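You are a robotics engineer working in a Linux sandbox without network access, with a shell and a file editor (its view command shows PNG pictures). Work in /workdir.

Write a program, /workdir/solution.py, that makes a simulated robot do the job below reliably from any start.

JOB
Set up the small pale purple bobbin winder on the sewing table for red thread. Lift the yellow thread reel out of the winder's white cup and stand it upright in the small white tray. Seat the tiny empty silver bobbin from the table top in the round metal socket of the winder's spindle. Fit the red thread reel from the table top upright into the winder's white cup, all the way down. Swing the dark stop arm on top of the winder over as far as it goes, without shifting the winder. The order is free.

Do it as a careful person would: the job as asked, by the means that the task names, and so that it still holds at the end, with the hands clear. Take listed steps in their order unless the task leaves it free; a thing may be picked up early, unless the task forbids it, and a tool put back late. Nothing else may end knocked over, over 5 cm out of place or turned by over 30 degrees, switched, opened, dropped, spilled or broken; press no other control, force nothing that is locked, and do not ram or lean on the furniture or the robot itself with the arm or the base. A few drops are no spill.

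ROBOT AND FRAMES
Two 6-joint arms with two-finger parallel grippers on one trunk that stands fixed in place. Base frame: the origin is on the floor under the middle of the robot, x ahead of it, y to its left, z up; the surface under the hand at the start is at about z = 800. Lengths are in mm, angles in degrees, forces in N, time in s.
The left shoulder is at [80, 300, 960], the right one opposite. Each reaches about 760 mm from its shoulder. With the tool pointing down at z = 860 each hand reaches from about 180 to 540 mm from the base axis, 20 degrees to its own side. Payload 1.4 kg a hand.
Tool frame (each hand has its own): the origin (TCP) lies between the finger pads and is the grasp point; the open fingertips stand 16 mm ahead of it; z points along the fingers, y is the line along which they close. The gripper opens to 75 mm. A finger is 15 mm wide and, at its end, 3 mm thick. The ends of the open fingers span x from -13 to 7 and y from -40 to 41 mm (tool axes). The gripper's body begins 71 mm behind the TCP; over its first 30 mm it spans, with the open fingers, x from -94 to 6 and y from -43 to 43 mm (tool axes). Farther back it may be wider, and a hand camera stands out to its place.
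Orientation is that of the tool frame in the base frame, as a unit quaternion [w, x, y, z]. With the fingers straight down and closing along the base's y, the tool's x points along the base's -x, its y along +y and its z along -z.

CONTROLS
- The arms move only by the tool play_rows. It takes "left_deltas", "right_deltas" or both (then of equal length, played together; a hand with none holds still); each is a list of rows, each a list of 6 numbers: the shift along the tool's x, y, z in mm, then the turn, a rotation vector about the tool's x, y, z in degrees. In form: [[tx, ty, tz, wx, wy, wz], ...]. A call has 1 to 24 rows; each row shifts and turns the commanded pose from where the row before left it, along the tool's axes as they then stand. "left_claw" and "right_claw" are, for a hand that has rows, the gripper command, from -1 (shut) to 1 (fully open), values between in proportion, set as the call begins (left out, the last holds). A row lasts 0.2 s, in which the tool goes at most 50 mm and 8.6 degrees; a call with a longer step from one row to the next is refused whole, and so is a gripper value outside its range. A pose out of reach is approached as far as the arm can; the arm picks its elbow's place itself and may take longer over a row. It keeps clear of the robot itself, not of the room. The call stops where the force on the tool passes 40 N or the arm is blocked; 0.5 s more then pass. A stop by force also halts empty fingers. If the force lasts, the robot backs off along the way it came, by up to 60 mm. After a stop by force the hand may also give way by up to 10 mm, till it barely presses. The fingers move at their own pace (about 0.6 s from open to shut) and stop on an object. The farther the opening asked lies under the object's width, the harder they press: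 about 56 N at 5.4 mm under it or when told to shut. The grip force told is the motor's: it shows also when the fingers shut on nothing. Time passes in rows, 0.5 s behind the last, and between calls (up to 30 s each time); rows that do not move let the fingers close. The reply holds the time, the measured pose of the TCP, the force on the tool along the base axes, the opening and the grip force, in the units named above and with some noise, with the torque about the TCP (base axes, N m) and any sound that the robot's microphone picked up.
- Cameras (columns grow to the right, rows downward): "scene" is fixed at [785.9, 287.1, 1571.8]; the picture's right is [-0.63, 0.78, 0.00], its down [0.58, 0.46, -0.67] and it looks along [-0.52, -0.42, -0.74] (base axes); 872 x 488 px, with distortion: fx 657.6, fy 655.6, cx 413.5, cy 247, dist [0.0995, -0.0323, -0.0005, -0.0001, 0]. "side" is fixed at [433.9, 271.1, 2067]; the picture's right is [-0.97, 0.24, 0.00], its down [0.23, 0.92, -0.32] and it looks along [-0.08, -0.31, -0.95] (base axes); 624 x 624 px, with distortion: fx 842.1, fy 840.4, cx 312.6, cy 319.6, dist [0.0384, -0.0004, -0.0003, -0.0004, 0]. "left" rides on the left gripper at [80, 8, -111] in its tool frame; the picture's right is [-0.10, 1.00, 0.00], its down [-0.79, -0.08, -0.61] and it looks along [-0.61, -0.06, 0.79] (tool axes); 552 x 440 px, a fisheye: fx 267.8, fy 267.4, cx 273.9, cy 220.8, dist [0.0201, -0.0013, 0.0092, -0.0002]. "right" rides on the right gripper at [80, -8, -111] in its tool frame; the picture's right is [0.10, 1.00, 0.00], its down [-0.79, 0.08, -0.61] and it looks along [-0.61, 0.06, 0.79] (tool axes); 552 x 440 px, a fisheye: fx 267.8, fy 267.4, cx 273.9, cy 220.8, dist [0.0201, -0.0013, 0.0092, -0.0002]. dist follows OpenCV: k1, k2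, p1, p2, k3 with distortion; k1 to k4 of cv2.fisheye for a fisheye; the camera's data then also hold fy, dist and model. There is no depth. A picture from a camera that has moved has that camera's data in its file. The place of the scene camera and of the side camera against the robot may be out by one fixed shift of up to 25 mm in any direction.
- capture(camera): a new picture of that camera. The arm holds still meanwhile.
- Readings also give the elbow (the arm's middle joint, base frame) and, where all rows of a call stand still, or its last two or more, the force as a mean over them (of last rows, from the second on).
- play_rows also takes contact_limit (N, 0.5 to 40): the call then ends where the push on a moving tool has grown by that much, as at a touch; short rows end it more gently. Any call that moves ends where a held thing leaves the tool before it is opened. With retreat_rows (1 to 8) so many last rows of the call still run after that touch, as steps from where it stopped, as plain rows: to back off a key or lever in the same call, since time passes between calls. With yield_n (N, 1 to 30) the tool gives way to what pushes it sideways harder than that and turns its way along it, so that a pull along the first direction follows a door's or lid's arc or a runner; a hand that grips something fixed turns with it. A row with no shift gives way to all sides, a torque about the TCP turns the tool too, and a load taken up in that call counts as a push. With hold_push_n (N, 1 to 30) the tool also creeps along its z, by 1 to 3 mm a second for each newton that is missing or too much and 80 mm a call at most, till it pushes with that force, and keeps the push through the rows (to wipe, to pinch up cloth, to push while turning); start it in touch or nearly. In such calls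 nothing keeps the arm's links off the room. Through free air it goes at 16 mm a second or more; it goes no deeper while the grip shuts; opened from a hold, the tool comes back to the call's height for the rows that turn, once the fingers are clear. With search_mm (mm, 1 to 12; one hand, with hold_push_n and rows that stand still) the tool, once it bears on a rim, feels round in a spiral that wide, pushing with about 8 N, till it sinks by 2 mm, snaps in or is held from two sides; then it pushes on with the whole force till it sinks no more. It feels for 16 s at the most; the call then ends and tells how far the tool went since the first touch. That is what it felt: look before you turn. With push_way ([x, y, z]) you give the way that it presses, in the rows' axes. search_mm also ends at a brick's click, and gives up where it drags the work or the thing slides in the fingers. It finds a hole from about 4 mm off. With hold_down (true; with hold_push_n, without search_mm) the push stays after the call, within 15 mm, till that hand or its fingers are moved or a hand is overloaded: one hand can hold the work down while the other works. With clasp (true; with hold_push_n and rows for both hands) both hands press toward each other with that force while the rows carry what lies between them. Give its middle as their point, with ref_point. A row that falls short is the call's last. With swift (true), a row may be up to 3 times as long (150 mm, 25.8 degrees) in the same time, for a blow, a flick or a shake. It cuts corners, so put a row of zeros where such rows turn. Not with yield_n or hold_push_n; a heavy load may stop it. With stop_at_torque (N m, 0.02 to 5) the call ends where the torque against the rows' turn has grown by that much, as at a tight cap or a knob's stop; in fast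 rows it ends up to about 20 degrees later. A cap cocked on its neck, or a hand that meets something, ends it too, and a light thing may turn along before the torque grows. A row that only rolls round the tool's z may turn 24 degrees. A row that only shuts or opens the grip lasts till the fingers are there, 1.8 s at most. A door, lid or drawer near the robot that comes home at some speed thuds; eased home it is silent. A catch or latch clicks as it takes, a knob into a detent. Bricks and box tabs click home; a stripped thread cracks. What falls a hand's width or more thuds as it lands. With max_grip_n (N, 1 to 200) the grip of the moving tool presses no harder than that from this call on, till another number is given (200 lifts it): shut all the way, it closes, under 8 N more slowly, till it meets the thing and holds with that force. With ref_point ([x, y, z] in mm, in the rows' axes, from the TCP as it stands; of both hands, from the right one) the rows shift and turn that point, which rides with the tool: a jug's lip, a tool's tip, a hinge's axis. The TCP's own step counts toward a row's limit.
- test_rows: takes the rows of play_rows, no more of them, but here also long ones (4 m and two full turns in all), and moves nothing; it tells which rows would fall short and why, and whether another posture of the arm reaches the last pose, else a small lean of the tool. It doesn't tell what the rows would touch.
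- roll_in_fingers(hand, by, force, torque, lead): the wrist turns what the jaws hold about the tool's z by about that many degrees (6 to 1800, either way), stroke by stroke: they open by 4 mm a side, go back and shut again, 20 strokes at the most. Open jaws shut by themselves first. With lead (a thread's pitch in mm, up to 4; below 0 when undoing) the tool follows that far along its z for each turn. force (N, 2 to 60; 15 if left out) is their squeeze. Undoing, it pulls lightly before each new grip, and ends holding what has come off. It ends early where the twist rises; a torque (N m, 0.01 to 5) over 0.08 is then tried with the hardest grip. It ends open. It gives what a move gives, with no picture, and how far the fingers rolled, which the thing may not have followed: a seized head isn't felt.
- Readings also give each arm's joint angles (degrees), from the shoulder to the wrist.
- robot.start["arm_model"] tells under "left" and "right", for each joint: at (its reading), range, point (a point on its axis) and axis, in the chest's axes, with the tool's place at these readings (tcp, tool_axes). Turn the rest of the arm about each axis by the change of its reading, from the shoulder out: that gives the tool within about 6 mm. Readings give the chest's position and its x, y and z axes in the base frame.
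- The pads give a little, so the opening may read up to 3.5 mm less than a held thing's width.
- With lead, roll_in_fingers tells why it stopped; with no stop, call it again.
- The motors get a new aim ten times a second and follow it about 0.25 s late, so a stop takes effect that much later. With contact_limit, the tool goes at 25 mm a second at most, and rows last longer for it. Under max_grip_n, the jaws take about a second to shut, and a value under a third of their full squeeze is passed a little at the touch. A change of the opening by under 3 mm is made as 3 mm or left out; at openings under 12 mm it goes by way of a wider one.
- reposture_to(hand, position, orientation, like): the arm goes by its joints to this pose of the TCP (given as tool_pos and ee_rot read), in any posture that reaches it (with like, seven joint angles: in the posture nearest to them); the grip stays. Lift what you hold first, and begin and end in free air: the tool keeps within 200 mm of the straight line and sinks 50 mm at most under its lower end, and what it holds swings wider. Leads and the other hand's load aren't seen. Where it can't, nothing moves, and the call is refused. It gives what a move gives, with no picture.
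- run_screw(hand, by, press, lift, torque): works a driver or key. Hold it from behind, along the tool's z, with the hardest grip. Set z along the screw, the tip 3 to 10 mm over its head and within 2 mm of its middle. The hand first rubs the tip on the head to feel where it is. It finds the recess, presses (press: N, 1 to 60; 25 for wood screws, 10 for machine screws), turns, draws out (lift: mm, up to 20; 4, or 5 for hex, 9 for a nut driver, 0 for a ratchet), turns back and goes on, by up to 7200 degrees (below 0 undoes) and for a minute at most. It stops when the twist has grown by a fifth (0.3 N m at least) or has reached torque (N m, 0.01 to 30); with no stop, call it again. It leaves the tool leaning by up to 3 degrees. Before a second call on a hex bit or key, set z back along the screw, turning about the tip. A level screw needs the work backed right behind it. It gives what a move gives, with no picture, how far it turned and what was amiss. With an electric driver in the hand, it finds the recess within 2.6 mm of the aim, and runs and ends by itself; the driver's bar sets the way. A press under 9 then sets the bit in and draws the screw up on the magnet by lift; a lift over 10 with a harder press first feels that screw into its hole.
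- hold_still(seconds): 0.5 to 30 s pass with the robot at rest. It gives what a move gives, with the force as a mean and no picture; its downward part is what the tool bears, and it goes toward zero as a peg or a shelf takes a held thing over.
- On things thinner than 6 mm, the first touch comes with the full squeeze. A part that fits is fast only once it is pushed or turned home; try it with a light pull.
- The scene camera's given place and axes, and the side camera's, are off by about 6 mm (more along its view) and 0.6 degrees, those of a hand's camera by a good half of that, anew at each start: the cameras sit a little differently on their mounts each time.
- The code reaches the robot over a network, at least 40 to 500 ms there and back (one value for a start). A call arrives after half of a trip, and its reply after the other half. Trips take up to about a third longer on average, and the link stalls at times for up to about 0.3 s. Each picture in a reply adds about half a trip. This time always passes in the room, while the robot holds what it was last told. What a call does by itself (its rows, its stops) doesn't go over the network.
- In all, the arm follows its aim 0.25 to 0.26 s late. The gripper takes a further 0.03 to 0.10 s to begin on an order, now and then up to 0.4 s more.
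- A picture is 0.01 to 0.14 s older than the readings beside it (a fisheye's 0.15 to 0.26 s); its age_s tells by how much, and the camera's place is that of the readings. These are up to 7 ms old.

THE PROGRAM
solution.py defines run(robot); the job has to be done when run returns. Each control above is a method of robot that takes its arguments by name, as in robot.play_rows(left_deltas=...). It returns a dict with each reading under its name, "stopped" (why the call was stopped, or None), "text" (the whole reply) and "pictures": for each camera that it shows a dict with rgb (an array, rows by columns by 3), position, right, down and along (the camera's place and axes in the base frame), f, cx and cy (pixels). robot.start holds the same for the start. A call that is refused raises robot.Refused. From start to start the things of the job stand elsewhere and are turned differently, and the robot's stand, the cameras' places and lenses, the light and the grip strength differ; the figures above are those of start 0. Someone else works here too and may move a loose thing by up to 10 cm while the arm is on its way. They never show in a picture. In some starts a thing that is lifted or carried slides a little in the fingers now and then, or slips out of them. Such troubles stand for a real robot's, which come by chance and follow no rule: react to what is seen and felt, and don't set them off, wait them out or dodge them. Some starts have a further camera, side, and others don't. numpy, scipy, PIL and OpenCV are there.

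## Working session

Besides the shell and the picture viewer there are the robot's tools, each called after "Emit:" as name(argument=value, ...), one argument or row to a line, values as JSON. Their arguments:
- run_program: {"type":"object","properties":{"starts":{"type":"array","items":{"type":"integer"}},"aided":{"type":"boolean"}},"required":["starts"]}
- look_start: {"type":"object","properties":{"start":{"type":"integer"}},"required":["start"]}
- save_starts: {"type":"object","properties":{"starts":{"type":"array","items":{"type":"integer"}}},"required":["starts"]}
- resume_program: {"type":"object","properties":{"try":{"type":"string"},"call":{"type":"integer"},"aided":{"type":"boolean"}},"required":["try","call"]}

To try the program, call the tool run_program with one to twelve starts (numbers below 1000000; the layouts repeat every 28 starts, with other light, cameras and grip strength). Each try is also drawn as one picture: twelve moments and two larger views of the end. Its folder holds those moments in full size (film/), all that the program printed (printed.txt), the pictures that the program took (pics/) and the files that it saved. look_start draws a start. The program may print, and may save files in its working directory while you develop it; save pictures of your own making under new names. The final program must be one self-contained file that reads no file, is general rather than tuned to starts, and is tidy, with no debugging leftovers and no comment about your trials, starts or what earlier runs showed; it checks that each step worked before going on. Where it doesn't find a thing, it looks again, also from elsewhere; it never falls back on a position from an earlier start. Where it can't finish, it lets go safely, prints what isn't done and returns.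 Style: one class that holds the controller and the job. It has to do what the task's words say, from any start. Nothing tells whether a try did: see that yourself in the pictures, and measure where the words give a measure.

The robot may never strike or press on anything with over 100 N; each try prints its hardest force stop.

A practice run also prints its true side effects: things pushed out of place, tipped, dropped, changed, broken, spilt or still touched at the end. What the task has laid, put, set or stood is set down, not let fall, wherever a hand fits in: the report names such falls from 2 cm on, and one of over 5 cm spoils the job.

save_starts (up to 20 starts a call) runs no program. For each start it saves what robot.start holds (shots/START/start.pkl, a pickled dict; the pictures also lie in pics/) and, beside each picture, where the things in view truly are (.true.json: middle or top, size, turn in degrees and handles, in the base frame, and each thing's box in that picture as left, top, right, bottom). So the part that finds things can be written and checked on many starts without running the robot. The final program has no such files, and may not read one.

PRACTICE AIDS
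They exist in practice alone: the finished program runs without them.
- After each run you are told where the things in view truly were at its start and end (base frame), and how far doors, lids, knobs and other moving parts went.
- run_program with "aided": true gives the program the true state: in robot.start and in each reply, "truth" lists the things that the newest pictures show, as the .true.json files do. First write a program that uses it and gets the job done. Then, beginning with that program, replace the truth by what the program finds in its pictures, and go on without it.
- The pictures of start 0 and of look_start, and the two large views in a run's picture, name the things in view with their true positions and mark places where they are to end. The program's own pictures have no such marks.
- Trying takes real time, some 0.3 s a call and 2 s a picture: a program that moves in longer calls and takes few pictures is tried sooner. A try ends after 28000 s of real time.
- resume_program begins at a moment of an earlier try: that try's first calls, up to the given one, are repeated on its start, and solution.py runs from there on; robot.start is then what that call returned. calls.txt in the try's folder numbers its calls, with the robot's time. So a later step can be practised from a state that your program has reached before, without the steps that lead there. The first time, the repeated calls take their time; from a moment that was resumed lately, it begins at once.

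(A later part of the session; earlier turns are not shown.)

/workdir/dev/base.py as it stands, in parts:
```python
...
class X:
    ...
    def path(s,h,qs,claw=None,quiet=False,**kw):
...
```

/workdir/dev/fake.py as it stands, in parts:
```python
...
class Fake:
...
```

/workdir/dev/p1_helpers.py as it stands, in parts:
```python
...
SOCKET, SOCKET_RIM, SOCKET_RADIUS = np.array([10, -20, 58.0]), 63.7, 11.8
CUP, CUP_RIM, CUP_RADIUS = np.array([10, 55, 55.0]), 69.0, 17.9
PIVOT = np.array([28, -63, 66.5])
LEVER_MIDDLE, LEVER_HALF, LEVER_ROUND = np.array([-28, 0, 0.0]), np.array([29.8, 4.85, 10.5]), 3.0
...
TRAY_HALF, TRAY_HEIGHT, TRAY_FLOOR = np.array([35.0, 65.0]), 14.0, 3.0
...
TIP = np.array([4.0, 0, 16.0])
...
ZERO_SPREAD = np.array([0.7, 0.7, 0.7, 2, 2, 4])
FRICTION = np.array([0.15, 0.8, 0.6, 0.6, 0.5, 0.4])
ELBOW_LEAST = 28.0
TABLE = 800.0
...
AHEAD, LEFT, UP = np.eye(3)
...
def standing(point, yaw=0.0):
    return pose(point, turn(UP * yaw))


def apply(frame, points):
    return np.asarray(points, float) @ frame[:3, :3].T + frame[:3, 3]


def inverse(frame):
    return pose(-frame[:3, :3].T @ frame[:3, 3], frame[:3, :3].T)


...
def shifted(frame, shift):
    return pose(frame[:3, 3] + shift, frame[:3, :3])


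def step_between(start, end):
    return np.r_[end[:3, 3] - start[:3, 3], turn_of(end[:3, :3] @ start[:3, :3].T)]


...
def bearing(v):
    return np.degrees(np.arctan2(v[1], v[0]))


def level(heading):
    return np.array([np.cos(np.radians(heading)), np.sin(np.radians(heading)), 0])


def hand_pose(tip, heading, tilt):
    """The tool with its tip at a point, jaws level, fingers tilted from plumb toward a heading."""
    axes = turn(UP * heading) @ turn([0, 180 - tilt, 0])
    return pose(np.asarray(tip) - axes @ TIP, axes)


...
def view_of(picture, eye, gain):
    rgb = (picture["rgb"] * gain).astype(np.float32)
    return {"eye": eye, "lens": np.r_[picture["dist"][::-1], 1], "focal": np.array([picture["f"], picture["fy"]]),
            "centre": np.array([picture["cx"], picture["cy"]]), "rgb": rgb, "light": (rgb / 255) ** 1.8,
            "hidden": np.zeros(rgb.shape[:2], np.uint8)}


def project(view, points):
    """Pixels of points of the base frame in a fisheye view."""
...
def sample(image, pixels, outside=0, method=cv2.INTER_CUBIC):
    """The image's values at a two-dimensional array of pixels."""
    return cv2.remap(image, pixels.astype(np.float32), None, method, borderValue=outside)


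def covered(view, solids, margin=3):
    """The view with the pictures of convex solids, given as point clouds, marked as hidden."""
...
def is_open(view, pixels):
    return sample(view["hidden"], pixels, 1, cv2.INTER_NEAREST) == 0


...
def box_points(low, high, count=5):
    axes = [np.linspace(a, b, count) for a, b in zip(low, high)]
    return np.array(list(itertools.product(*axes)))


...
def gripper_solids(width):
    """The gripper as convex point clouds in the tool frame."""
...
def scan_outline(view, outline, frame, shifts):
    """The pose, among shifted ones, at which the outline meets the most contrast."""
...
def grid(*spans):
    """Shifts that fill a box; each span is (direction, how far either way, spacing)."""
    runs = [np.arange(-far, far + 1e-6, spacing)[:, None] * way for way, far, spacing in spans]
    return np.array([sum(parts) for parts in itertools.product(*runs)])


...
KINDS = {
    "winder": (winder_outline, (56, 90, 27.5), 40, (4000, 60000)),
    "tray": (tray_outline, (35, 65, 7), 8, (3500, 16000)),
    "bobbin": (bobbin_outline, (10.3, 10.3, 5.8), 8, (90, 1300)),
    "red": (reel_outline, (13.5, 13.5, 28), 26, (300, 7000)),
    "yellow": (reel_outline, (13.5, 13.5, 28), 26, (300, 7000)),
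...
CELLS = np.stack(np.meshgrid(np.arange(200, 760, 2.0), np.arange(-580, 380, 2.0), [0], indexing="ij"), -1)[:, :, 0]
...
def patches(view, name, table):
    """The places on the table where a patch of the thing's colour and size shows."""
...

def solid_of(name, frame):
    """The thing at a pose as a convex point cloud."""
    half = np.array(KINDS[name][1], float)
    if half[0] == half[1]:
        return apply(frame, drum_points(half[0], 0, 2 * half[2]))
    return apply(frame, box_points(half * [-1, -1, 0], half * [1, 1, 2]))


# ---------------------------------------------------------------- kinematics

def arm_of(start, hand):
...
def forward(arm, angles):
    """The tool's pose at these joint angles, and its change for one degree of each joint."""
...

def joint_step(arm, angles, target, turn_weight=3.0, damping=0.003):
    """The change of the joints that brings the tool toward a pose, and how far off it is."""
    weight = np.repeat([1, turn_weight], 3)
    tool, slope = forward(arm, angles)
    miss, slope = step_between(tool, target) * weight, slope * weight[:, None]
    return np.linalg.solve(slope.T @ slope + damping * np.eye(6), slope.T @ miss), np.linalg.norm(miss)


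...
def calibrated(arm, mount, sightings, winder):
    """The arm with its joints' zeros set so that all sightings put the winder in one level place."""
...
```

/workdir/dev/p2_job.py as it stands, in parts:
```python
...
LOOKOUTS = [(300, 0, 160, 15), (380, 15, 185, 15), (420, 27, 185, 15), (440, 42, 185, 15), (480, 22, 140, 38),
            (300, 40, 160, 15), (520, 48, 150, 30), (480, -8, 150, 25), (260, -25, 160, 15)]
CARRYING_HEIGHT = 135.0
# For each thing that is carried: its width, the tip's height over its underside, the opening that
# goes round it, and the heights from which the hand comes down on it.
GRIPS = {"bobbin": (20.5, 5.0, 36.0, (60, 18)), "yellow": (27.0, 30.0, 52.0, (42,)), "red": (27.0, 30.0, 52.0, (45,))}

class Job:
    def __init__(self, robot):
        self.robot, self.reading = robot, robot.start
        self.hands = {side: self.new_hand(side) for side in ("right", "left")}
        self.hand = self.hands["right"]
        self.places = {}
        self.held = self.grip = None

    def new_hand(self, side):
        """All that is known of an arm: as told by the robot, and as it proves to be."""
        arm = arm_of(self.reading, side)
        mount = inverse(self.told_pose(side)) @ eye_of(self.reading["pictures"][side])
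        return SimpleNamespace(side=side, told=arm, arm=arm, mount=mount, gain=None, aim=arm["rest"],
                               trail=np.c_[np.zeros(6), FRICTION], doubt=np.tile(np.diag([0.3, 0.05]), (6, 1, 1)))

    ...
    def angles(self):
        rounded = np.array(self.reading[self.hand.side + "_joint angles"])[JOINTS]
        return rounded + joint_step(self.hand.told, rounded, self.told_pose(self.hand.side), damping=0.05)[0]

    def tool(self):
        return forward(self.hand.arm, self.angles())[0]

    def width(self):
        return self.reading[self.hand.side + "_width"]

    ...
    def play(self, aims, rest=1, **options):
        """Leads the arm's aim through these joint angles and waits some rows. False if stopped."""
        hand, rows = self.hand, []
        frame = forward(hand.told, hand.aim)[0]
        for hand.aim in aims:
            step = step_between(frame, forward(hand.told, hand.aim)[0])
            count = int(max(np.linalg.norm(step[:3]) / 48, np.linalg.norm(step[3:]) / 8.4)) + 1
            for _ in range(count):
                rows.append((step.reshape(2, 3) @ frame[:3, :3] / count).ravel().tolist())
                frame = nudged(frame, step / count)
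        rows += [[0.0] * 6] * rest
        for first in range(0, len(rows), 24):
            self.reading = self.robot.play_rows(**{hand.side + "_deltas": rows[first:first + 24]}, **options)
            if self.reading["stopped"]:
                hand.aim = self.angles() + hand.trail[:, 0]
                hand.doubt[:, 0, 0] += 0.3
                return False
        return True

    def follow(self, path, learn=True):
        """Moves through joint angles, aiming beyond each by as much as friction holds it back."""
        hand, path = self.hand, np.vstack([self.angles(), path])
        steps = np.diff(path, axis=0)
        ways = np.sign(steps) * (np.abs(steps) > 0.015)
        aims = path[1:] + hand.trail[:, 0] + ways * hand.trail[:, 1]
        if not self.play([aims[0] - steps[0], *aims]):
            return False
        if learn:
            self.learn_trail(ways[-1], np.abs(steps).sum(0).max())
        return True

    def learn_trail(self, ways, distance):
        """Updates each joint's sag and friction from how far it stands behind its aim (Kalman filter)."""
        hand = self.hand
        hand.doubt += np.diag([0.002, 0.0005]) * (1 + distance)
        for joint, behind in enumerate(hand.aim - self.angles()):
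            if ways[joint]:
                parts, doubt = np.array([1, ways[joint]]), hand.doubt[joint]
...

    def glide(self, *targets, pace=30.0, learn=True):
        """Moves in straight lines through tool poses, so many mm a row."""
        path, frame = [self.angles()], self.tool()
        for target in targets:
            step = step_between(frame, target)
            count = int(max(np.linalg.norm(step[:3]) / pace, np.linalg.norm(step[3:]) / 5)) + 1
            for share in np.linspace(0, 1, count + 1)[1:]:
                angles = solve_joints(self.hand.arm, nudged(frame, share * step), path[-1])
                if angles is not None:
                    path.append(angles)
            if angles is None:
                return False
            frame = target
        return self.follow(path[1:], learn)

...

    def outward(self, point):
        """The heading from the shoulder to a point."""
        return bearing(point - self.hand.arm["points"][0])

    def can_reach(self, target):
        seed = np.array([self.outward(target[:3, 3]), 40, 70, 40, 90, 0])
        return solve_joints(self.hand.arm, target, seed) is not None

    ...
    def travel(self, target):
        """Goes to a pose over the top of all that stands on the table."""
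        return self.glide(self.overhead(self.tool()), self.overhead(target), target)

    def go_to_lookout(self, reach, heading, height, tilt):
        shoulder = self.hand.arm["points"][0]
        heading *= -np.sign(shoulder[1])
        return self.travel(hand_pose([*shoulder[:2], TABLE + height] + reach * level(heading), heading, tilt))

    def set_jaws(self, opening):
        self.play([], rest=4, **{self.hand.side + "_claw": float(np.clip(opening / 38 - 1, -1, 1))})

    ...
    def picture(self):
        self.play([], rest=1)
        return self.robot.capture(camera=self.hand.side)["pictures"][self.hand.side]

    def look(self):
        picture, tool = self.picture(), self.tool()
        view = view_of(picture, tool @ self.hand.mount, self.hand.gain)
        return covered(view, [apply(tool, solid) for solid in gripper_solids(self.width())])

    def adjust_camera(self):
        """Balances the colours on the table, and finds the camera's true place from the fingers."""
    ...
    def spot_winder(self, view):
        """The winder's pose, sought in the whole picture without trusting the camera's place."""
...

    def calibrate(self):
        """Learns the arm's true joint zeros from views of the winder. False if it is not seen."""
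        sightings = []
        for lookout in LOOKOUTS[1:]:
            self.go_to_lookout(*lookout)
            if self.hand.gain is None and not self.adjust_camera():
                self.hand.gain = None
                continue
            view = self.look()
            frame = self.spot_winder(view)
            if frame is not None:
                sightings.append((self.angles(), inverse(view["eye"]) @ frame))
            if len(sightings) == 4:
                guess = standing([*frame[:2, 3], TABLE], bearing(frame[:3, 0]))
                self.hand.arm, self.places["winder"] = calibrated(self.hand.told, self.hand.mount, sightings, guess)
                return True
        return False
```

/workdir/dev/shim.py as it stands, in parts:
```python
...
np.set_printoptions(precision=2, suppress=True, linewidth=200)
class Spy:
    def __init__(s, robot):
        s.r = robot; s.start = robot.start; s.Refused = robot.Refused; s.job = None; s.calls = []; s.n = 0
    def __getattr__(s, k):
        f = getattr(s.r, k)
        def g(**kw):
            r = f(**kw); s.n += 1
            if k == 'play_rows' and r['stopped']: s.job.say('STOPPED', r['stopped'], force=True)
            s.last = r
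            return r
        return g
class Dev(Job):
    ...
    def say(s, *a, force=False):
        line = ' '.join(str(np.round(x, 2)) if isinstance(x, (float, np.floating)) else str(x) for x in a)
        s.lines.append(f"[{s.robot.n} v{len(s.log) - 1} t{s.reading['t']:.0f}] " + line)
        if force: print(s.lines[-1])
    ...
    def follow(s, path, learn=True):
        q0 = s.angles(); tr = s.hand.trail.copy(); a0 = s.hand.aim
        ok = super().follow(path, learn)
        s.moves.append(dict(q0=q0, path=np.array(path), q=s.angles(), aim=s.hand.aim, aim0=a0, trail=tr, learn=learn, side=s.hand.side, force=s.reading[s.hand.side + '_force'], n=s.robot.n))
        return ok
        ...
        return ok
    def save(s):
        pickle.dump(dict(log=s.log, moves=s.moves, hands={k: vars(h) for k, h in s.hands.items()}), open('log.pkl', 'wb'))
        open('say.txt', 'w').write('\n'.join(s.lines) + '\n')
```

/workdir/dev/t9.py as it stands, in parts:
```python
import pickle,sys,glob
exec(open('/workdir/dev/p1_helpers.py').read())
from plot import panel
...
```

```bash
cd /workdir/dev; sed -i 's/sr=.08/sr=.13/' fake.py; cat > t12.py <<'EOF'
for f in ('p1_helpers','p2_job','shim','fake'): exec(open(f'/workdir/dev/{f}.py').read())
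import sys
class C(Job):
    def follow(s,path,learn=True):
        P=s.P; hand=s.hand; path=np.vstack([s.angles(),path]); steps=np.diff(path,axis=0)
        ways=np.clip(steps/P['soft'],-1,1); aims=path[1:]+s.bias+ways*np.array(P['fr'])
        s.play(aims)
        if learn: s.bias=s.bias+P['g']*(path[-1]-s.angles())
        return True
    def settle(s,target,within=.7,vert=1.5):
        for k in range(12):
            miss=step_between(s.tool(),target)
            if np.hypot(*miss[:2])<within and abs(miss[2])<vert and np.linalg.norm(miss[3:])<1.5: return k
            if np.linalg.norm(miss[:3])>5: s.glide(target,pace=8)
            else:
                T=shifted(target,-UP*miss[2]) if abs(miss[2])<vert*s.P['skip'] else target
                s.follow([s.angles()+joint_step(s.hand.arm,s.angles(),T,s.P['tw'],s.P['damp'])[0]])
        return 12
def ev(P):
    N=[];H=[];Z=[];F=[]
    for seed in range(14):
        j=C(Fake(seed=seed)); j.P=P; j.bias=np.zeros(6); rng=np.random.default_rng(seed)
        for p in ([590,-110,858.],[420,100,800],[540,-35,880]):
            p=np.array(p); h=j.outward(p); j.glide(hand_pose(p+UP*60,h,38),pace=45)
            j.settle(hand_pose(p+UP*30,h,38),2,3)
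            N.append(j.settle(hand_pose(p+UP*14,h,38)))
            j.glide(hand_pose(p+UP*10,h,38),pace=8); m=apply(j.tool(),TIP)-p-UP*10; H.append(np.hypot(*m[:2])); Z.append(m[2])
    N=np.array(N); return f'n {N.mean():.1f} fail {(N==12).mean():.2f} desc h rms {np.sqrt(np.mean(np.square(H))):.2f} max {max(H):.1f} z {np.mean(Z):.1f}+-{np.std(Z):.1f}'
B=dict(soft=.1,fr=[.1,.8,.3,.3,.2,.2],g=.5,skip=1,tw=.8,damp=1.)
for ch in eval(sys.argv[1]): print(ch,ev({**B,**ch}),flush=True)
EOF
python t12.py "[{},dict(g=.25),dict(g=.8),dict(soft=.3),dict(soft=.03),dict(skip=0),dict(tw=3,damp=.003)]" > o1 & python t12.py "[dict(fr=[.05,.6,.1,.1,.1,.1]),dict(fr=[.1,.9,.5,.5,.3,.3]),dict(fr=[0,.8,0,0,0,0]),dict(tw=2),dict(damp=5),dict(damp=.1),dict(fr=[.05,.8,.3,.4,.2,.2],soft=.2)]" > o2; wait; cat o1 o2
```

```text
{} n 4.0 fail 0.02 desc h rms 1.37 max 3.3 z 0.3+-1.6
{'g': 0.25} n 3.9 fail 0.02 desc h rms 1.06 max 3.0 z 0.4+-1.9
{'g': 0.8} n 4.1 fail 0.05 desc h rms 1.30 max 2.5 z 0.4+-2.0
{'soft': 0.3} n 4.5 fail 0.10 desc h rms 1.43 max 3.4 z 1.0+-2.0
{'soft': 0.03} n 3.8 fail 0.00 desc h rms 1.19 max 2.6 z 0.9+-1.6
{'skip': 0} n 3.9 fail 0.05 desc h rms 1.29 max 2.9 z 0.6+-1.8
{'tw': 3, 'damp': 0.003} n 4.1 fail 0.05 desc h rms 1.25 max 3.6 z 0.5+-1.8
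{'fr': [0.05, 0.6, 0.1, 0.1, 0.1, 0.1]} n 5.2 fail 0.12 desc h rms 1.33 max 3.6 z 1.5+-1.8
{'fr': [0.1, 0.9, 0.5, 0.5, 0.3, 0.3]} n 4.0 fail 0.00 desc h rms 1.29 max 2.6 z 0.4+-2.1
{'fr': [0, 0.8, 0, 0, 0, 0]} n 4.8 fail 0.12 desc h rms 1.44 max 3.5 z 0.7+-2.0
{'tw': 2} n 3.7 fail 0.02 desc h rms 1.44 max 3.0 z 0.4+-1.8
{'damp': 5} n 3.9 fail 0.05 desc h rms 1.17 max 2.9 z 0.8+-1.6
{'damp': 0.1} n 3.9 fail 0.02 desc h rms 1.30 max 3.1 z 0.6+-1.7
{'fr': [0.05, 0.8, 0.3, 0.4, 0.2, 0.2], 'soft': 0.2} n 4.7 fail 0.12 desc h rms 1.35 max 3.4 z 0.8+-2.3
```

```bash
cd /workdir/dev; cat > t12.py <<'EOF'
for f in ('p1_helpers','p2_job','shim','fake'): exec(open(f'/workdir/dev/{f}.py').read())
import sys
class C(Job):
    def follow(s,path,learn=True):
        P=s.P; hand=s.hand; path=np.vstack([s.angles(),path]); steps=np.diff(path,axis=0)
        ways=np.clip(steps/P['soft'],-1,1); aims=path[1:]+s.bias+ways*s.fr
        s.play(aims)
        if learn:
            r=np.clip(path[-1]-s.angles(),-.6,.6); s.bias=s.bias+P['g']*r; s.fr=np.clip(s.fr+P['g2']*r*ways[-1],0,1.5)
        return True
    def step(s,d):
        q=s.angles(); S=forward(s.hand.arm,q)[1][:3]; k=s.P['js']; dq=np.zeros(6)
        dq[k]=np.linalg.lstsq(S[:,k],d,rcond=None)[0]; s.follow([q+dq])
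    def settle(s,target,within=.7,vert=1.5):
        for k in range(12):
            miss=step_between(s.tool(),target)
            if np.hypot(*miss[:2])<within and abs(miss[2])<vert and np.linalg.norm(miss[3:])<2: return k
            if np.linalg.norm(miss[:3])>5 or np.linalg.norm(miss[3:])>2: s.glide(target,pace=8)
            else:
                if abs(miss[2])<vert*s.P['skip']: miss[2]=0
                s.step(miss[:3])
        return 12
def ev(P):
    N=[];H=[];Z=[];F=[]
    for seed in range(24):
        j=C(Fake(seed=seed)); j.P=P; j.bias=np.zeros(6); j.fr=np.array(P['fr']); rng=np.random.default_rng(seed)
        for p in ([420,100,800],[590,-110,858.],[540,-35,880]):
            p=np.array(p); h=j.outward(p); j.glide(hand_pose(p+UP*60,h,38),pace=45)
            j.settle(hand_pose(p+UP*30,h,38),2,3)
            N.append(j.settle(hand_pose(p+UP*14,h,38)))
            if P['desc']==2: j.follow([j.angles()+[0,.42,0,0,0,0]]); p=p-.6*level(h)
            else: j.step(p+UP*10-apply(j.tool(),TIP))
            m=apply(j.tool(),TIP)-p-UP*10; H.append([m@level(h),m@level(h+90)]); Z.append(m[2])
    N=np.array(N); H=np.array(H); return f'n {N.mean():.1f} fail {(N==12).mean():.2f} desc rad,lat {np.sqrt(np.mean(H**2,0))} z {np.mean(Z):.1f}+-{np.std(Z):.1f}'
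B=dict(soft=.05,fr=[.08,.8,.3,.3,.2,.2],g=.3,g2=.15,skip=1,js=[0,1,3],desc=2)
for ch in eval(sys.argv[1]): print(ch,ev({**B,**ch}),flush=True)
EOF
python t12.py "[{},dict(g=.15),dict(g=.5),dict(g2=0),dict(g2=.3),dict(desc=1)]" > o1 & python t12.py "[dict(soft=.15),dict(soft=.3),dict(js=[0,1,2,3]),dict(js=[4,1,3]),dict(skip=0),dict(g=.15,g2=.3,soft=.15)]" > o2; wait; cat o1 o2
```

```text
{} n 3.3 fail 0.01 desc rad,lat [0.72 0.38] z 0.6+-2.1
{'g': 0.15} n 3.6 fail 0.04 desc rad,lat [0.85 0.45] z 0.4+-2.0
{'g': 0.5} n 3.9 fail 0.00 desc rad,lat [0.68 0.51] z 0.9+-1.9
{'g2': 0} n 3.8 fail 0.03 desc rad,lat [0.8  0.41] z 1.1+-2.2
{'g2': 0.3} n 3.5 fail 0.01 desc rad,lat [0.77 0.39] z 0.3+-1.7
{'desc': 1} n 3.4 fail 0.01 desc rad,lat [1.11 0.38] z 1.0+-2.1
{'soft': 0.15} n 3.6 fail 0.04 desc rad,lat [0.69 0.46] z 0.2+-1.9
{'soft': 0.3} n 4.0 fail 0.04 desc rad,lat [0.74 0.47] z -0.2+-2.4
{'js': [0, 1, 2, 3]} n 3.4 fail 0.03 desc rad,lat [0.74 0.35] z 0.7+-1.8
{'js': [4, 1, 3]} n 3.0 fail 0.01 desc rad,lat [0.79 0.31] z 0.6+-1.7
{'skip': 0} n 3.3 fail 0.01 desc rad,lat [0.7  0.34] z 0.2+-1.8
{'g': 0.15, 'g2': 0.3, 'soft': 0.15} n 3.6 fail 0.01 desc rad,lat [0.94 0.48] z -0.5+-2.1
```

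```bash
cd /workdir/dev; cat > t13.py <<'EOF'
for f in ('p1_helpers',): exec(open(f'/workdir/dev/{f}.py').read())
import pickle
rows=[]
for r in (1,14):
    L=pickle.load(open(f'../runs/007_start{r}/log.pkl','rb')); H=L['hands']['right']; row=[]
    for i in (1,4,6,7,8):
        l=L['log'][i]; T=forward(H['arm'],l['q'])[0]
        V=covered(view_of(l['p'],T@H['mount'],H['gain']),[apply(T,s) for s in gripper_solids(l['width'])])
        px=project(V,CELLS+UP*800); im=np.clip(sample(V['rgb'],px)[...,::-1],0,255).astype(np.uint8); im[~is_open(V,px)]=0
        for y in(-500,-450,-400): im[::4,int((y+580)/2)]=(0,255,255)
        for x in(250,300): im[int((x-200)/2),::4]=(0,255,255)
        row.append(im)
    rows.append(np.vstack(row))
cv2.imwrite('m.png',cv2.resize(np.hstack(rows),None,fx=.85,fy=.85))
EOF
python t13.py
```

```text
(no output)
```

View /workdir/dev/m.png

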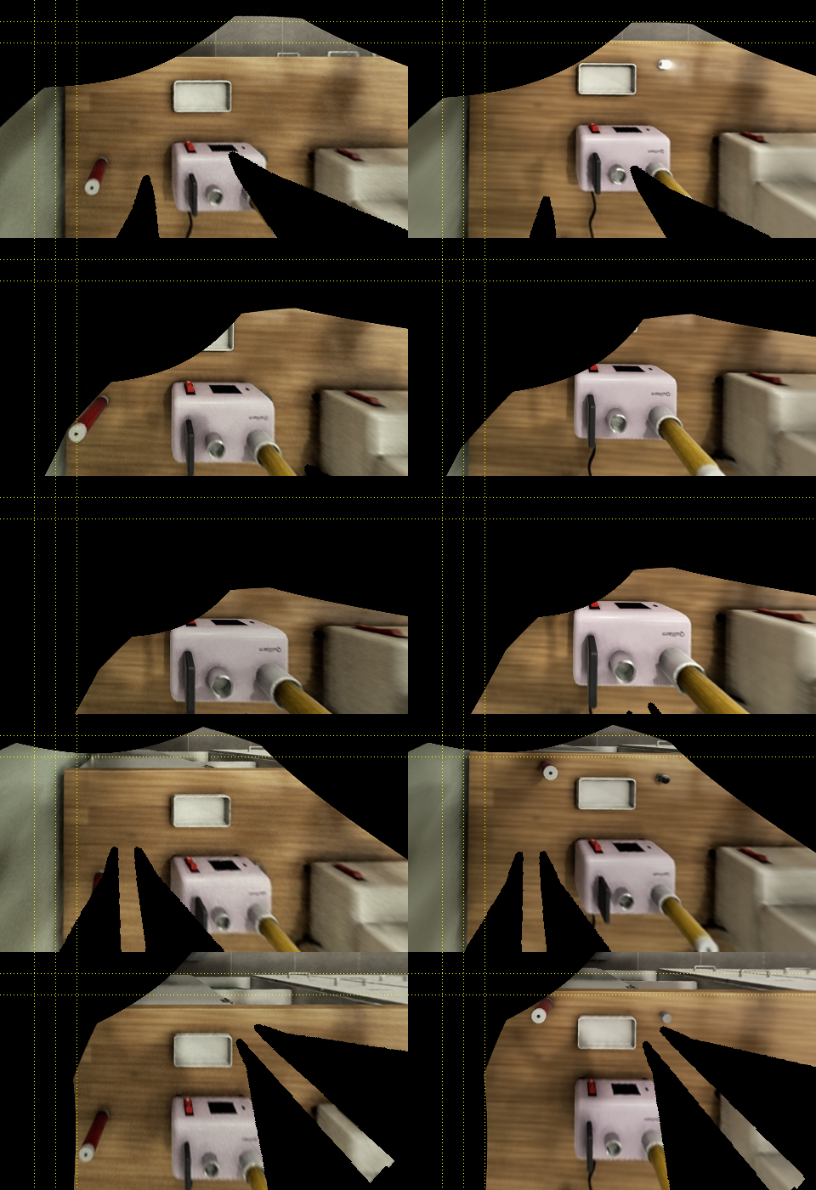

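```bash
cd /workdir/dev
python - <<'EOF'
s=open('p1_helpers.py').read()
s=s.replace("FRICTION = np.array([0.15, 0.8, 0.6, 0.6, 0.5, 0.4])","FRICTION = np.array([0.08, 0.8, 0.35, 0.35, 0.2, 0.2])")
s=s.replace('''def joint_step(arm, angles, target, turn_weight=3.0, damping=0.003):''','''def joint_step(arm, angles, target, damping=0.003):''').replace("weight = np.repeat([1, turn_weight], 3)","weight = np.repeat([1, 3], 3)")
s=s.replace('''def solid_of(name, frame):''','''def table_edge(view):
    """The y at which the table ends on the right, or None where that edge is not in the picture."""
    pixels = project(view, CELLS + UP * TABLE)
    red, _, blue = cv2.split(sample(view["rgb"], pixels, 0, cv2.INTER_LINEAR))
    seen = is_open(view, pixels)
    wood = cv2.morphologyEx((seen & (blue < 0.62 * red)).astype(np.uint8), cv2.MORPH_OPEN, np.ones((5, 5)))
    ends = [CELLS[row, first, 1] for row, first in enumerate(wood.argmax(1)) if first > 6 and seen[row, first - 6]]
    return np.percentile(ends, 30) if len(ends) > 40 else None


def solid_of(name, frame):''')
s=s.replace('''# ---------------------------------------------------------------- kinematics
''','''def boxes_of(name):
    """The room that a thing takes, as boxes (middle, half size) in its own frame."""
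    half = np.array(KINDS[name][1], float)
    boxes = [(UP * half[2], half)]
    if name == "winder":
        boxes += [(CUP, (19, 19, CUP_RIM - CUP[2])), (PIVOT + LEVER_MIDDLE, LEVER_HALF)]
    return boxes


def gap_to(points, name, frame):
    local = apply(inverse(frame), points)
    return min(np.linalg.norm(np.maximum(np.abs(local - middle) - half, 0), axis=1).min()
               for middle, half in boxes_of(name))


# ---------------------------------------------------------------- kinematics
''')
open('p1_helpers.py','w').write(s)

s=open('p2_job.py').read()
s=s.replace('''            (300, 40, 160, 15), (520, 48, 150, 30), (480, -8, 150, 25), (260, -25, 160, 15)]''','''            (300, 40, 160, 15), (520, 48, 150, 30), (480, -5, 150, 25), (260, -8, 150, 10)]''')
s=s.replace('''aim=arm["rest"],
                               trail=np.c_[np.zeros(6), FRICTION], doubt=np.tile(np.diag([0.3, 0.05]), (6, 1, 1)))''','''aim=arm["rest"],
                               sag=np.zeros(6), friction=FRICTION)''')
s=s.replace('''        self.held = self.grip = None
''','''        self.held = self.grip = None
        self.wall = -np.inf
''')
s=s.replace('''                hand.aim = self.angles() + hand.trail[:, 0]
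                hand.doubt[:, 0, 0] += 0.3
''','''                hand.aim = self.angles()
''')
a=s.index('    def follow('); b=s.index('    def glide(')
s=s[:a]+'''    def follow(self, path, learn=True):
        """Moves through joint angles, aiming beyond each by the joint's sag and friction.

        In free air, what is missing at the end teaches both.
        """
        hand, path = self.hand, np.vstack([self.angles(), path])
        steps = np.diff(path, axis=0)
        ways = np.clip(steps / 0.1, -1, 1)
        aims = path[1:] + hand.sag + ways * hand.friction
        if not self.play([aims[0] - steps[0], *aims] if len(aims) > 1 else aims):
            return False
        if learn:
            missing = np.clip(path[-1] - self.angles(), -0.6, 0.6)
            hand.sag = hand.sag + 0.35 * missing
            hand.friction = np.clip(hand.friction + 0.2 * missing * ways[-1], 0, 1.5)
        return True

'''+s[b:]
a=s.index('    def settle('); b=s.index('    def outward(')
s=s[:a]+'''    def nudge(self, shift, joints=(0, 1, 3), learn=True):
        """Shifts the tool a little with few joints, so that friction keeps the others still."""
        angles, joints = self.angles(), list(joints)
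        angles[joints] += np.linalg.lstsq(forward(self.hand.arm, angles)[1][:3, joints], shift, rcond=None)[0]
        return self.follow([angles], learn)

    def settle(self, target, across=1.5, upright=2.0):
        """Brings the tool to a pose, correcting till it is within so many mm across and in height."""
        for _ in range(14):
            miss = step_between(self.tool(), target)
            if np.linalg.norm(miss[:3]) > 5 or np.linalg.norm(miss[3:]) > 2:
                moved = self.glide(target, pace=8)
            elif np.hypot(*miss[:2]) > across or abs(miss[2]) > upright:
                moved = self.nudge(miss[:3] * [1, 1, abs(miss[2]) > upright])
            else:
                return True
            if not moved:
                break
        return False

'''+s[b:]
a=s.index('    def calibrate(')
s=s[:a]+'''    def calibrate(self):
        """Learns the arm's true joint zeros from views of the winder, and takes stock of the table."""
        hand, views, sightings = self.hand, [], []
        for lookout in LOOKOUTS:
            self.go_to_lookout(*lookout)
            if hand.gain is None and not self.adjust_camera():
                hand.gain = None
                continue
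            views.append((self.angles(), self.look()))
            frame = self.spot_winder(views[-1][1])
            if frame is not None:
                sightings.append((self.angles(), inverse(views[-1][1]["eye"]) @ frame))
            if len(sightings) >= 4 and len(views) >= 5:
                break
        else:
            return False
        seen = forward(hand.told, sightings[-1][0])[0] @ hand.mount @ sightings[-1][1]
        guess = standing([*seen[:2, 3], TABLE], bearing(seen[:3, 0]))
        hand.arm, self.places["winder"] = calibrated(hand.told, hand.mount, sightings, guess)
        views = [{**view, "eye": forward(hand.arm, angles)[0] @ hand.mount} for angles, view in views]
        self.places["yellow"] = standing(self.socket_of("red"))
        self.wall = max([self.wall] + [edge - WALL_GAP for edge in map(table_edge, views[:2]) if edge is not None])
        for name in ("tray", "red", "bobbin"):
            any(self.spot(view, name) for view in views)
        return True

    def without(self, view, name):
        """The view with the other things on the table hidden."""
        others = [solid_of(other, frame) for other, frame in self.places.items() if other != name]
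        return covered(view, others + [apply(self.places["winder"], box_points(middle - half, middle + half))
                                       for middle, half in boxes_of("winder")], margin=5)

    def spot(self, view, name):
        """Seeks a loose thing in the whole picture, and notes its place."""
        view, outline = self.without(view, name), KINDS[name][0]
        far, yaws = (24, range(-90, 90, 10)) if name == "tray" else (14, [0])
        shifts, fits = grid((AHEAD, far, 2), (LEFT, far, 2)), [(None, 0, 0)]
        for point, yaw in itertools.product(patches(view, name, TABLE), yaws):
            if min(np.hypot(*(point - hand.arm["points"][0])[:2]) for hand in self.hands.values()) < REACH:
                start = scan_outline(view, outline, standing(point, yaw), shifts)
                fits.append(fit_outline(view, outline, start, (20, 20, 0.5, 0.1, 0.1, 10 if name == "tray" else 0.01)))
        frame, share, count = max(fits, key=lambda fit: fit[1] * fit[2])
        if share < LEAST_SHARE[name] or count < 35:
            return False
        self.places[name] = standing([*frame[:2, 3], TABLE], bearing(frame[:3, 0]))
        return True

    def find(self, name):
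        """Looks for a loose thing from where the hand is, then from one lookout after the other."""
        self.places.pop(name, None)
        if self.spot(self.look(), name):
            return True
        return any(self.go_to_lookout(*lookout) and self.spot(self.look(), name) for lookout in LOOKOUTS)

    def track(self, view, name):
        """Measures a thing anew near its noted place. False if it is not there."""
        outline, noted = KINDS[name][0], self.places[name]
        if self.held:
            view = covered(view, [solid_of(self.held, self.tool() @ self.grip)])
        spread = {"winder": (10, 10, 3, 1, 1, 3), "tray": (10, 10, 1, 0.3, 0.3, 3)}.get(name, (10, 10, 0.7, 0.1, 0.1, 0.01))
        start = scan_outline(view, outline, noted, grid((AHEAD, 10, 1), (LEFT, 10, 1)))
        frame, share, count = fit_outline(view, outline, start, spread, expected=noted)
        if share < LEAST_SHARE[name] or count < 20:
            return False
        self.places[name] = frame
        return True

    def track_held(self, view):
        """Measures how the held thing sits in the fingers. False if it is gone."""
        if self.width() < GRIPS[self.held][0] - 6:
            return False
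        tool, outline = self.tool(), KINDS[self.held][0]
        hand = standing(apply(tool, TIP), bearing(np.cross(tool[:3, 1], UP)))
        view, noted = {**view, "eye": inverse(hand) @ view["eye"]}, inverse(hand) @ tool @ self.grip
        start = scan_outline(view, outline, noted, grid((UP, 6, 0.5)))
        frame, share, count = fit_outline(view, outline, start, (1, 0.3, 2, 0.3, 2, 0.01), expected=noted)
        if share > 0.5 and count > 15:
            self.grip = inverse(tool) @ hand @ frame
        return True

    # ------------------------------------------------------------ planning

    def socket_of(self, name):
        """Where the middle of a thing's underside is to end."""
        if name == "yellow":
            return self.places["tray"][:3, 3] + UP * TRAY_FLOOR
        return apply(self.places["winder"], SOCKET if name == "bobbin" else CUP)

    def grasp_pose(self, name, point, heading, tilt):
        return hand_pose(point + UP * GRIPS[name][1] - 1.5 * level(heading), heading, tilt)

    def clearance(self, tool, name):
        """The least gap between the hand, opened for a thing, and all else."""
        camera = self.hand.mount[:3, 3] + box_points((-18,) * 3, (18,) * 3, 3)
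        points = apply(tool, np.vstack(gripper_solids(GRIPS[name][2]) + [camera]))
        gaps = [gap_to(points, other, frame) for other, frame in self.places.items() if other != name]
        return min(*gaps, points[:, 1].min() - self.wall, apply(tool, camera)[:, 2].min() - TABLE)

    def heading_for(self, name, point, tilt, gap):
        """The heading, as near to straight out as can be, on which the hand gets at a point."""
        for swing in (0, 8, -8, 16, -16, 25, -25, 35, -35, 50, -50):
            heading = self.outward(point) + swing
            tool = self.grasp_pose(name, point, heading, tilt)
            if self.clearance(tool, name) > gap and all(self.can_reach(shifted(tool, UP * rise)) for rise in (0, 45)):
                return heading
        return None

    def plan(self, name, goal):
        """The tilt, and the headings for taking a thing and setting it down. None if there are none."""
        for gap, tilt in itertools.product((12, 6, 2), (38, 44, 32, 50, 26, 57)):
            taking = self.heading_for(name, self.places[name][:3, 3], tilt, gap)
            setting = None if taking is None else self.heading_for(name, goal, tilt, min(gap, 4))
            if setting is not None:
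                return tilt, taking, setting
        return None

    # ------------------------------------------------------------ handling

    def rise(self, height):
        return self.glide(shifted(self.tool(), UP * height), pace=8)

    def pick(self, name, heading, tilt):
        """Takes a thing, measuring it again at each stage of the way down."""
        size, _, opening, rises = GRIPS[name]

        def above(rise):
            return shifted(self.grasp_pose(name, self.places[name][:3, 3], heading, tilt), UP * rise)

        self.set_jaws(opening)
        self.travel(above(rises[0]))
        for rise in (*rises, 0, 0):
            if not self.settle(above(rise), *((1.2, 1.0) if rise == 0 else (2, 3))) or not self.track(self.look(), name):
                return False
        self.set_jaws(0)
        if abs(self.width() - size) > 5:
            self.set_jaws(opening)
            return False
        self.held, self.grip = name, inverse(self.tool()) @ standing(self.places.pop(name)[:3, 3], heading)
        self.grip[1, 3] = 0
        return self.rise(25) and self.track_held(self.look())

    def put(self, name, heading):
        """Lowers the held thing into its place and lets go once it is down."""
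        holder, depth, across = {"bobbin": ("winder", SOCKET_RIM - SOCKET[2], 0.6), "red": ("winder", CUP_RIM - CUP[2], 1.0),
                                 "yellow": ("tray", 5, 3.0)}[name]

        def above(rise):
            return standing(self.socket_of(name) + UP * rise, heading) @ inverse(self.grip)

        def measure():
            view = self.look()
            return self.track_held(view) and self.track(view, holder)

        self.travel(above(depth + 25))
        for _ in range(6):
            for _ in range(2):
                if not measure():
                    return False
                self.settle(above(depth + 4), across, 1.5)
            self.nudge(-UP * 7, joints=[1], learn=False)
            for _ in range(3):
                miss = step_between(self.tool(), above(-1.5))[:3]
                self.nudge(miss, learn=False)
                if miss[2] > -3:
                    break
            if not measure():
                return False
            if (self.tool() @ self.grip)[2, 3] < self.socket_of(name)[2] + 2.5:
                self.set_jaws(GRIPS[name][0] + 10)
                self.places[name], self.held = standing(self.socket_of(name)), None
                return self.rise(GRIPS[name][3][0])
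            self.rise(6)
        return False
'''
s=s.replace('''CARRYING_HEIGHT = 135.0
''','''CARRYING_HEIGHT, REACH, WALL_GAP = 135.0, 660.0, 15.0
LEAST_SHARE = {"winder": 0.6, "tray": 0.65, "bobbin": 0.6, "red": 0.42, "yellow": 0.42}
''')
s=s.replace('''(60, 18)), "yellow"''','''(45, 18)), "yellow"''')
open('p2_job.py','w').write(s)

s=open('shim.py').read()
s=s.replace("tr = s.hand.trail.copy()","tr = np.c_[s.hand.sag, s.hand.friction]")
s=s.replace('''    def save(s):''','''    def true(s, name):
        """true foot relative to the winder, in the winder's frame"""
        T = s.truth or []; cup = [t for t in T if t['name'] == 'winder reel cup' and 'top' in t]
        if cup: s.origin = np.array(cup[0]['top']) - CUP
        c = [t for t in T if t['name'] == {'bobbin': 'empty bobbin'}.get(name, 'thread reel') and 'centre' in t]
        if not c or not hasattr(s, 'origin'): return None
        me = apply(inverse(s.places['winder']), (s.tool() @ s.grip if s.held == name else s.places[name])[:3, 3])
        t = min(c, key=lambda t: np.linalg.norm(t['centre'][:2] - s.origin[:2] - me[:2]))
        return me, np.r_[t['centre'][:2], t['foot_top_z'][0]] - s.origin, t['tilt']
    def track(s, view, name):
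        old = s.places[name]; ok = super().track(view, name)
        s.say('track', name, ok, step_between(old, s.places[name]), s.fit, s.true(s.held) if s.held else '')
        return ok
    def track_held(s, view):
        old = s.grip; ok = super().track_held(view); T = s.tool(); a = inverse(T @ old) @ T @ s.grip
        s.say('held', s.held, ok, 'w', s.width(), step_between(np.eye(4), a), s.fit, 'F', s.reading[s.hand.side + '_force'])
        return ok
    def spot(s, view, name):
        ok = super().spot(view, name); s.say('spot', name, ok, s.places[name][:3, 3] if ok else ''); return ok
    def plan(s, name, goal):
        r = super().plan(name, goal); s.say('plan', name, s.hand.side, np.array(r) if r else None); return r
    @property
    def fit(s): return LAST[0]
    def save(s):''')
s=s.replace("class Spy:",'''LAST = [None]; _fit = fit_outline
def fit_outline(*a, **k):
    r = _fit(*a, **k); LAST[0] = (round(float(r[1]), 2), r[2]); return r
class Spy:''')
open('shim.py','w').write(s)
EOF
cat > x3.py <<'EOF'
def run(robot):
    j = Dev(robot)
    try:
        j.say('cal', j.calibrate(), j.hand.told['rest'] - j.hand.arm['rest'], j.wall)
        for name in ('bobbin', 'yellow', 'red'):
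            if name not in j.places and not j.find(name): continue
            p = j.plan(name, j.socket_of(name))
            if p is None: continue
            ok = j.pick(name, p[1], p[0]); j.say('pick', name, ok, force=True)
            if ok: ok = j.put(name, p[2]); j.say('put', name, ok, force=True); j.look()
            if not ok: break
        j.go_to_lookout(*LOOKOUTS[1])
    finally:
        j.save()
EOF
cat p1_helpers.py p2_job.py shim.py x3.py > ../solution.py; python -c "import sys; sys.path.insert(0,'..'); import solution"
```

```text
(no output)
```

Emit:
run_program(
  starts=[0],
  aided=true,
)

```text
start 0: the program ran to its end; ended at 31 s after 22 calls; force stops 0; side effects: none; picture: runs/010_start0/film.png
truly, at the start (base frame, mm): thread reel middle [590.0, -35.0, 883.0], turned 90.0 degrees; bobbin tray top [420.0, -110.0, 803.0], turned 90.0 degrees; empty bobbin middle [409.0, 121.0, 806.0], turned 16.0 degrees; winder spindle top [590.0, -110.0, 858.0], turned -90.0 degrees; thread reel middle [495.0, -304.0, 828.0], turned -20.0 degrees; winder reel cup top [590.0, -35.0, 855.0], turned -90.0 degrees; bobbin winder stop arm middle [580.0, -153.0, 867.0], turned to 0.0 degrees (shut 0.0, open 25.0); sewing machine power switch middle [535.0, 190.0, 832.0], turned to -0.0 degrees (shut 0.0, open 24.0); wound bobbin middle [575.0, 350.0, 866.0], turned 90.0 degrees; bobbin winder power switch middle [520.0, -145.0, 829.0], turned to -0.0 degrees (shut 0.0, open 24.0); bobbin tray middle [420.0, -110.0, 807.0], turned 90.0 degrees; sewing machine stitch dial middle [590.0, 210.0, 940.0], turned to -60.0 degrees (shut -60.0, open 60.0); sewing machine middle [642.0, 378.0, 953.0], turned -90.0 degrees; sewing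 machine speed dial middle [590.0, 205.0, 1040.0], turned to -60.0 degrees (shut -60.0, open 60.0); bobbin winder spindle middle [590.0, -110.0, 858.0], turned to -0.0 degrees (shut 0.0, open 360.0); bobbin winder middle [580.0, -90.0, 834.0], turned -90.0 degrees
truly, at the end (base frame, mm): thread reel middle [590.0, -35.0, 883.0], turned 90.0 degrees; bobbin tray top [420.0, -110.0, 803.0], turned 90.0 degrees; empty bobbin middle [409.0, 121.0, 806.0], turned 16.0 degrees; winder spindle top [590.0, -110.0, 858.0], turned -90.0 degrees; thread reel middle [495.0, -304.0, 828.0], turned -20.0 degrees; winder reel cup top [590.0, -35.0, 855.0], turned -90.0 degrees; bobbin winder stop arm middle [580.0, -153.0, 867.0], turned to 0.0 degrees (shut 0.0, open 25.0); sewing machine power switch middle [535.0, 190.0, 832.0], turned to -0.0 degrees (shut 0.0, open 24.0); wound bobbin middle [575.0, 350.0, 866.0], turned 90.0 degrees; bobbin winder power switch middle [520.0, -145.0, 829.0], turned to -0.0 degrees (shut 0.0, open 24.0); bobbin tray middle [420.0, -110.0, 807.0], turned 90.0 degrees; sewing machine stitch dial middle [590.0, 210.0, 940.0], turned to -60.0 degrees (shut -60.0, open 60.0); bobbin winder spindle middle [590.0, -110.0, 858.0], turned to -0.0 degrees (shut 0.0, open 360.0); bobbin winder middle [580.0, -90.0, 834.0], turned -90.0 degrees; sewing machine middle [642.0, 378.0, 953.0], turned -90.0 degrees; sewing machine speed dial middle [590.0, 205.0, 1040.0], turned to -60.0 degrees (shut -60.0, open 60.0)
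truly, parts that move: bobbin winder stop arm turns from 0 (shut) to 25 (open) degrees: 0 at the start, 0 to 0 on the way, 0 at the end; sewing machine power switch turns from 0 (shut) to 24 (open) degrees: -0 at the start, -0 to -0 on the way, -0 at the end; bobbin winder power switch turns from 0 (shut) to 24 (open) degrees: -0 at the start, -0 to -0 on the way, -0 at the end; sewing machine stitch dial turns from -60 (shut) to 60 (open) degrees: -60 at the start, -60 to -60 on the way, -60 at the end; sewing machine speed dial turns from -60 (shut) to 60 (open) degrees: -60 at the start, -60 to -60 on the way, -60 at the end; bobbin winder spindle turns from 0 (shut) to 360 (open) degrees: -0 at the start, -0 to -0 on the way, -0 at the end; sewing machine start key slides from 0 (shut) to 3 (open) mm: -0 at the start, -0 to -0 on the way, -0 at the end; sewing machine needle bar slides from 0 (shut) to 18 (open) mm: -0 at the start, -0 to -0 on the way, -0 at the end
[21 v6 t26] pick bobbin False
```

```bash
cd /workdir; cat $(ls -d runs/* | tail -1)/say.txt | sed 's/array//g; s/  */ /g'
```

```text
[17 v5 t19] spot tray True [ 426.47 -115.82 800. ]
[17 v5 t19] spot red True [ 497.72 -310.86 800. ]
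[17 v5 t19] spot bobbin True [412.91 109.03 800. ]
[17 v5 t19] cal True [ 0. -0.23 0.27 -0.93 0.65 -5.15] -451.0
[17 v5 t19] plan bobbin right [38. 49.21 19.12]
[19 v5 t26] settle 0 [ 0.37 -1.35 -1.09 -0.23 -0.14 0. ] True
[21 v6 t26] track bobbin False [0. 0. 0. 0. 0. 0.] (0.33, 20) 
[21 v6 t26] pick bobbin False
```

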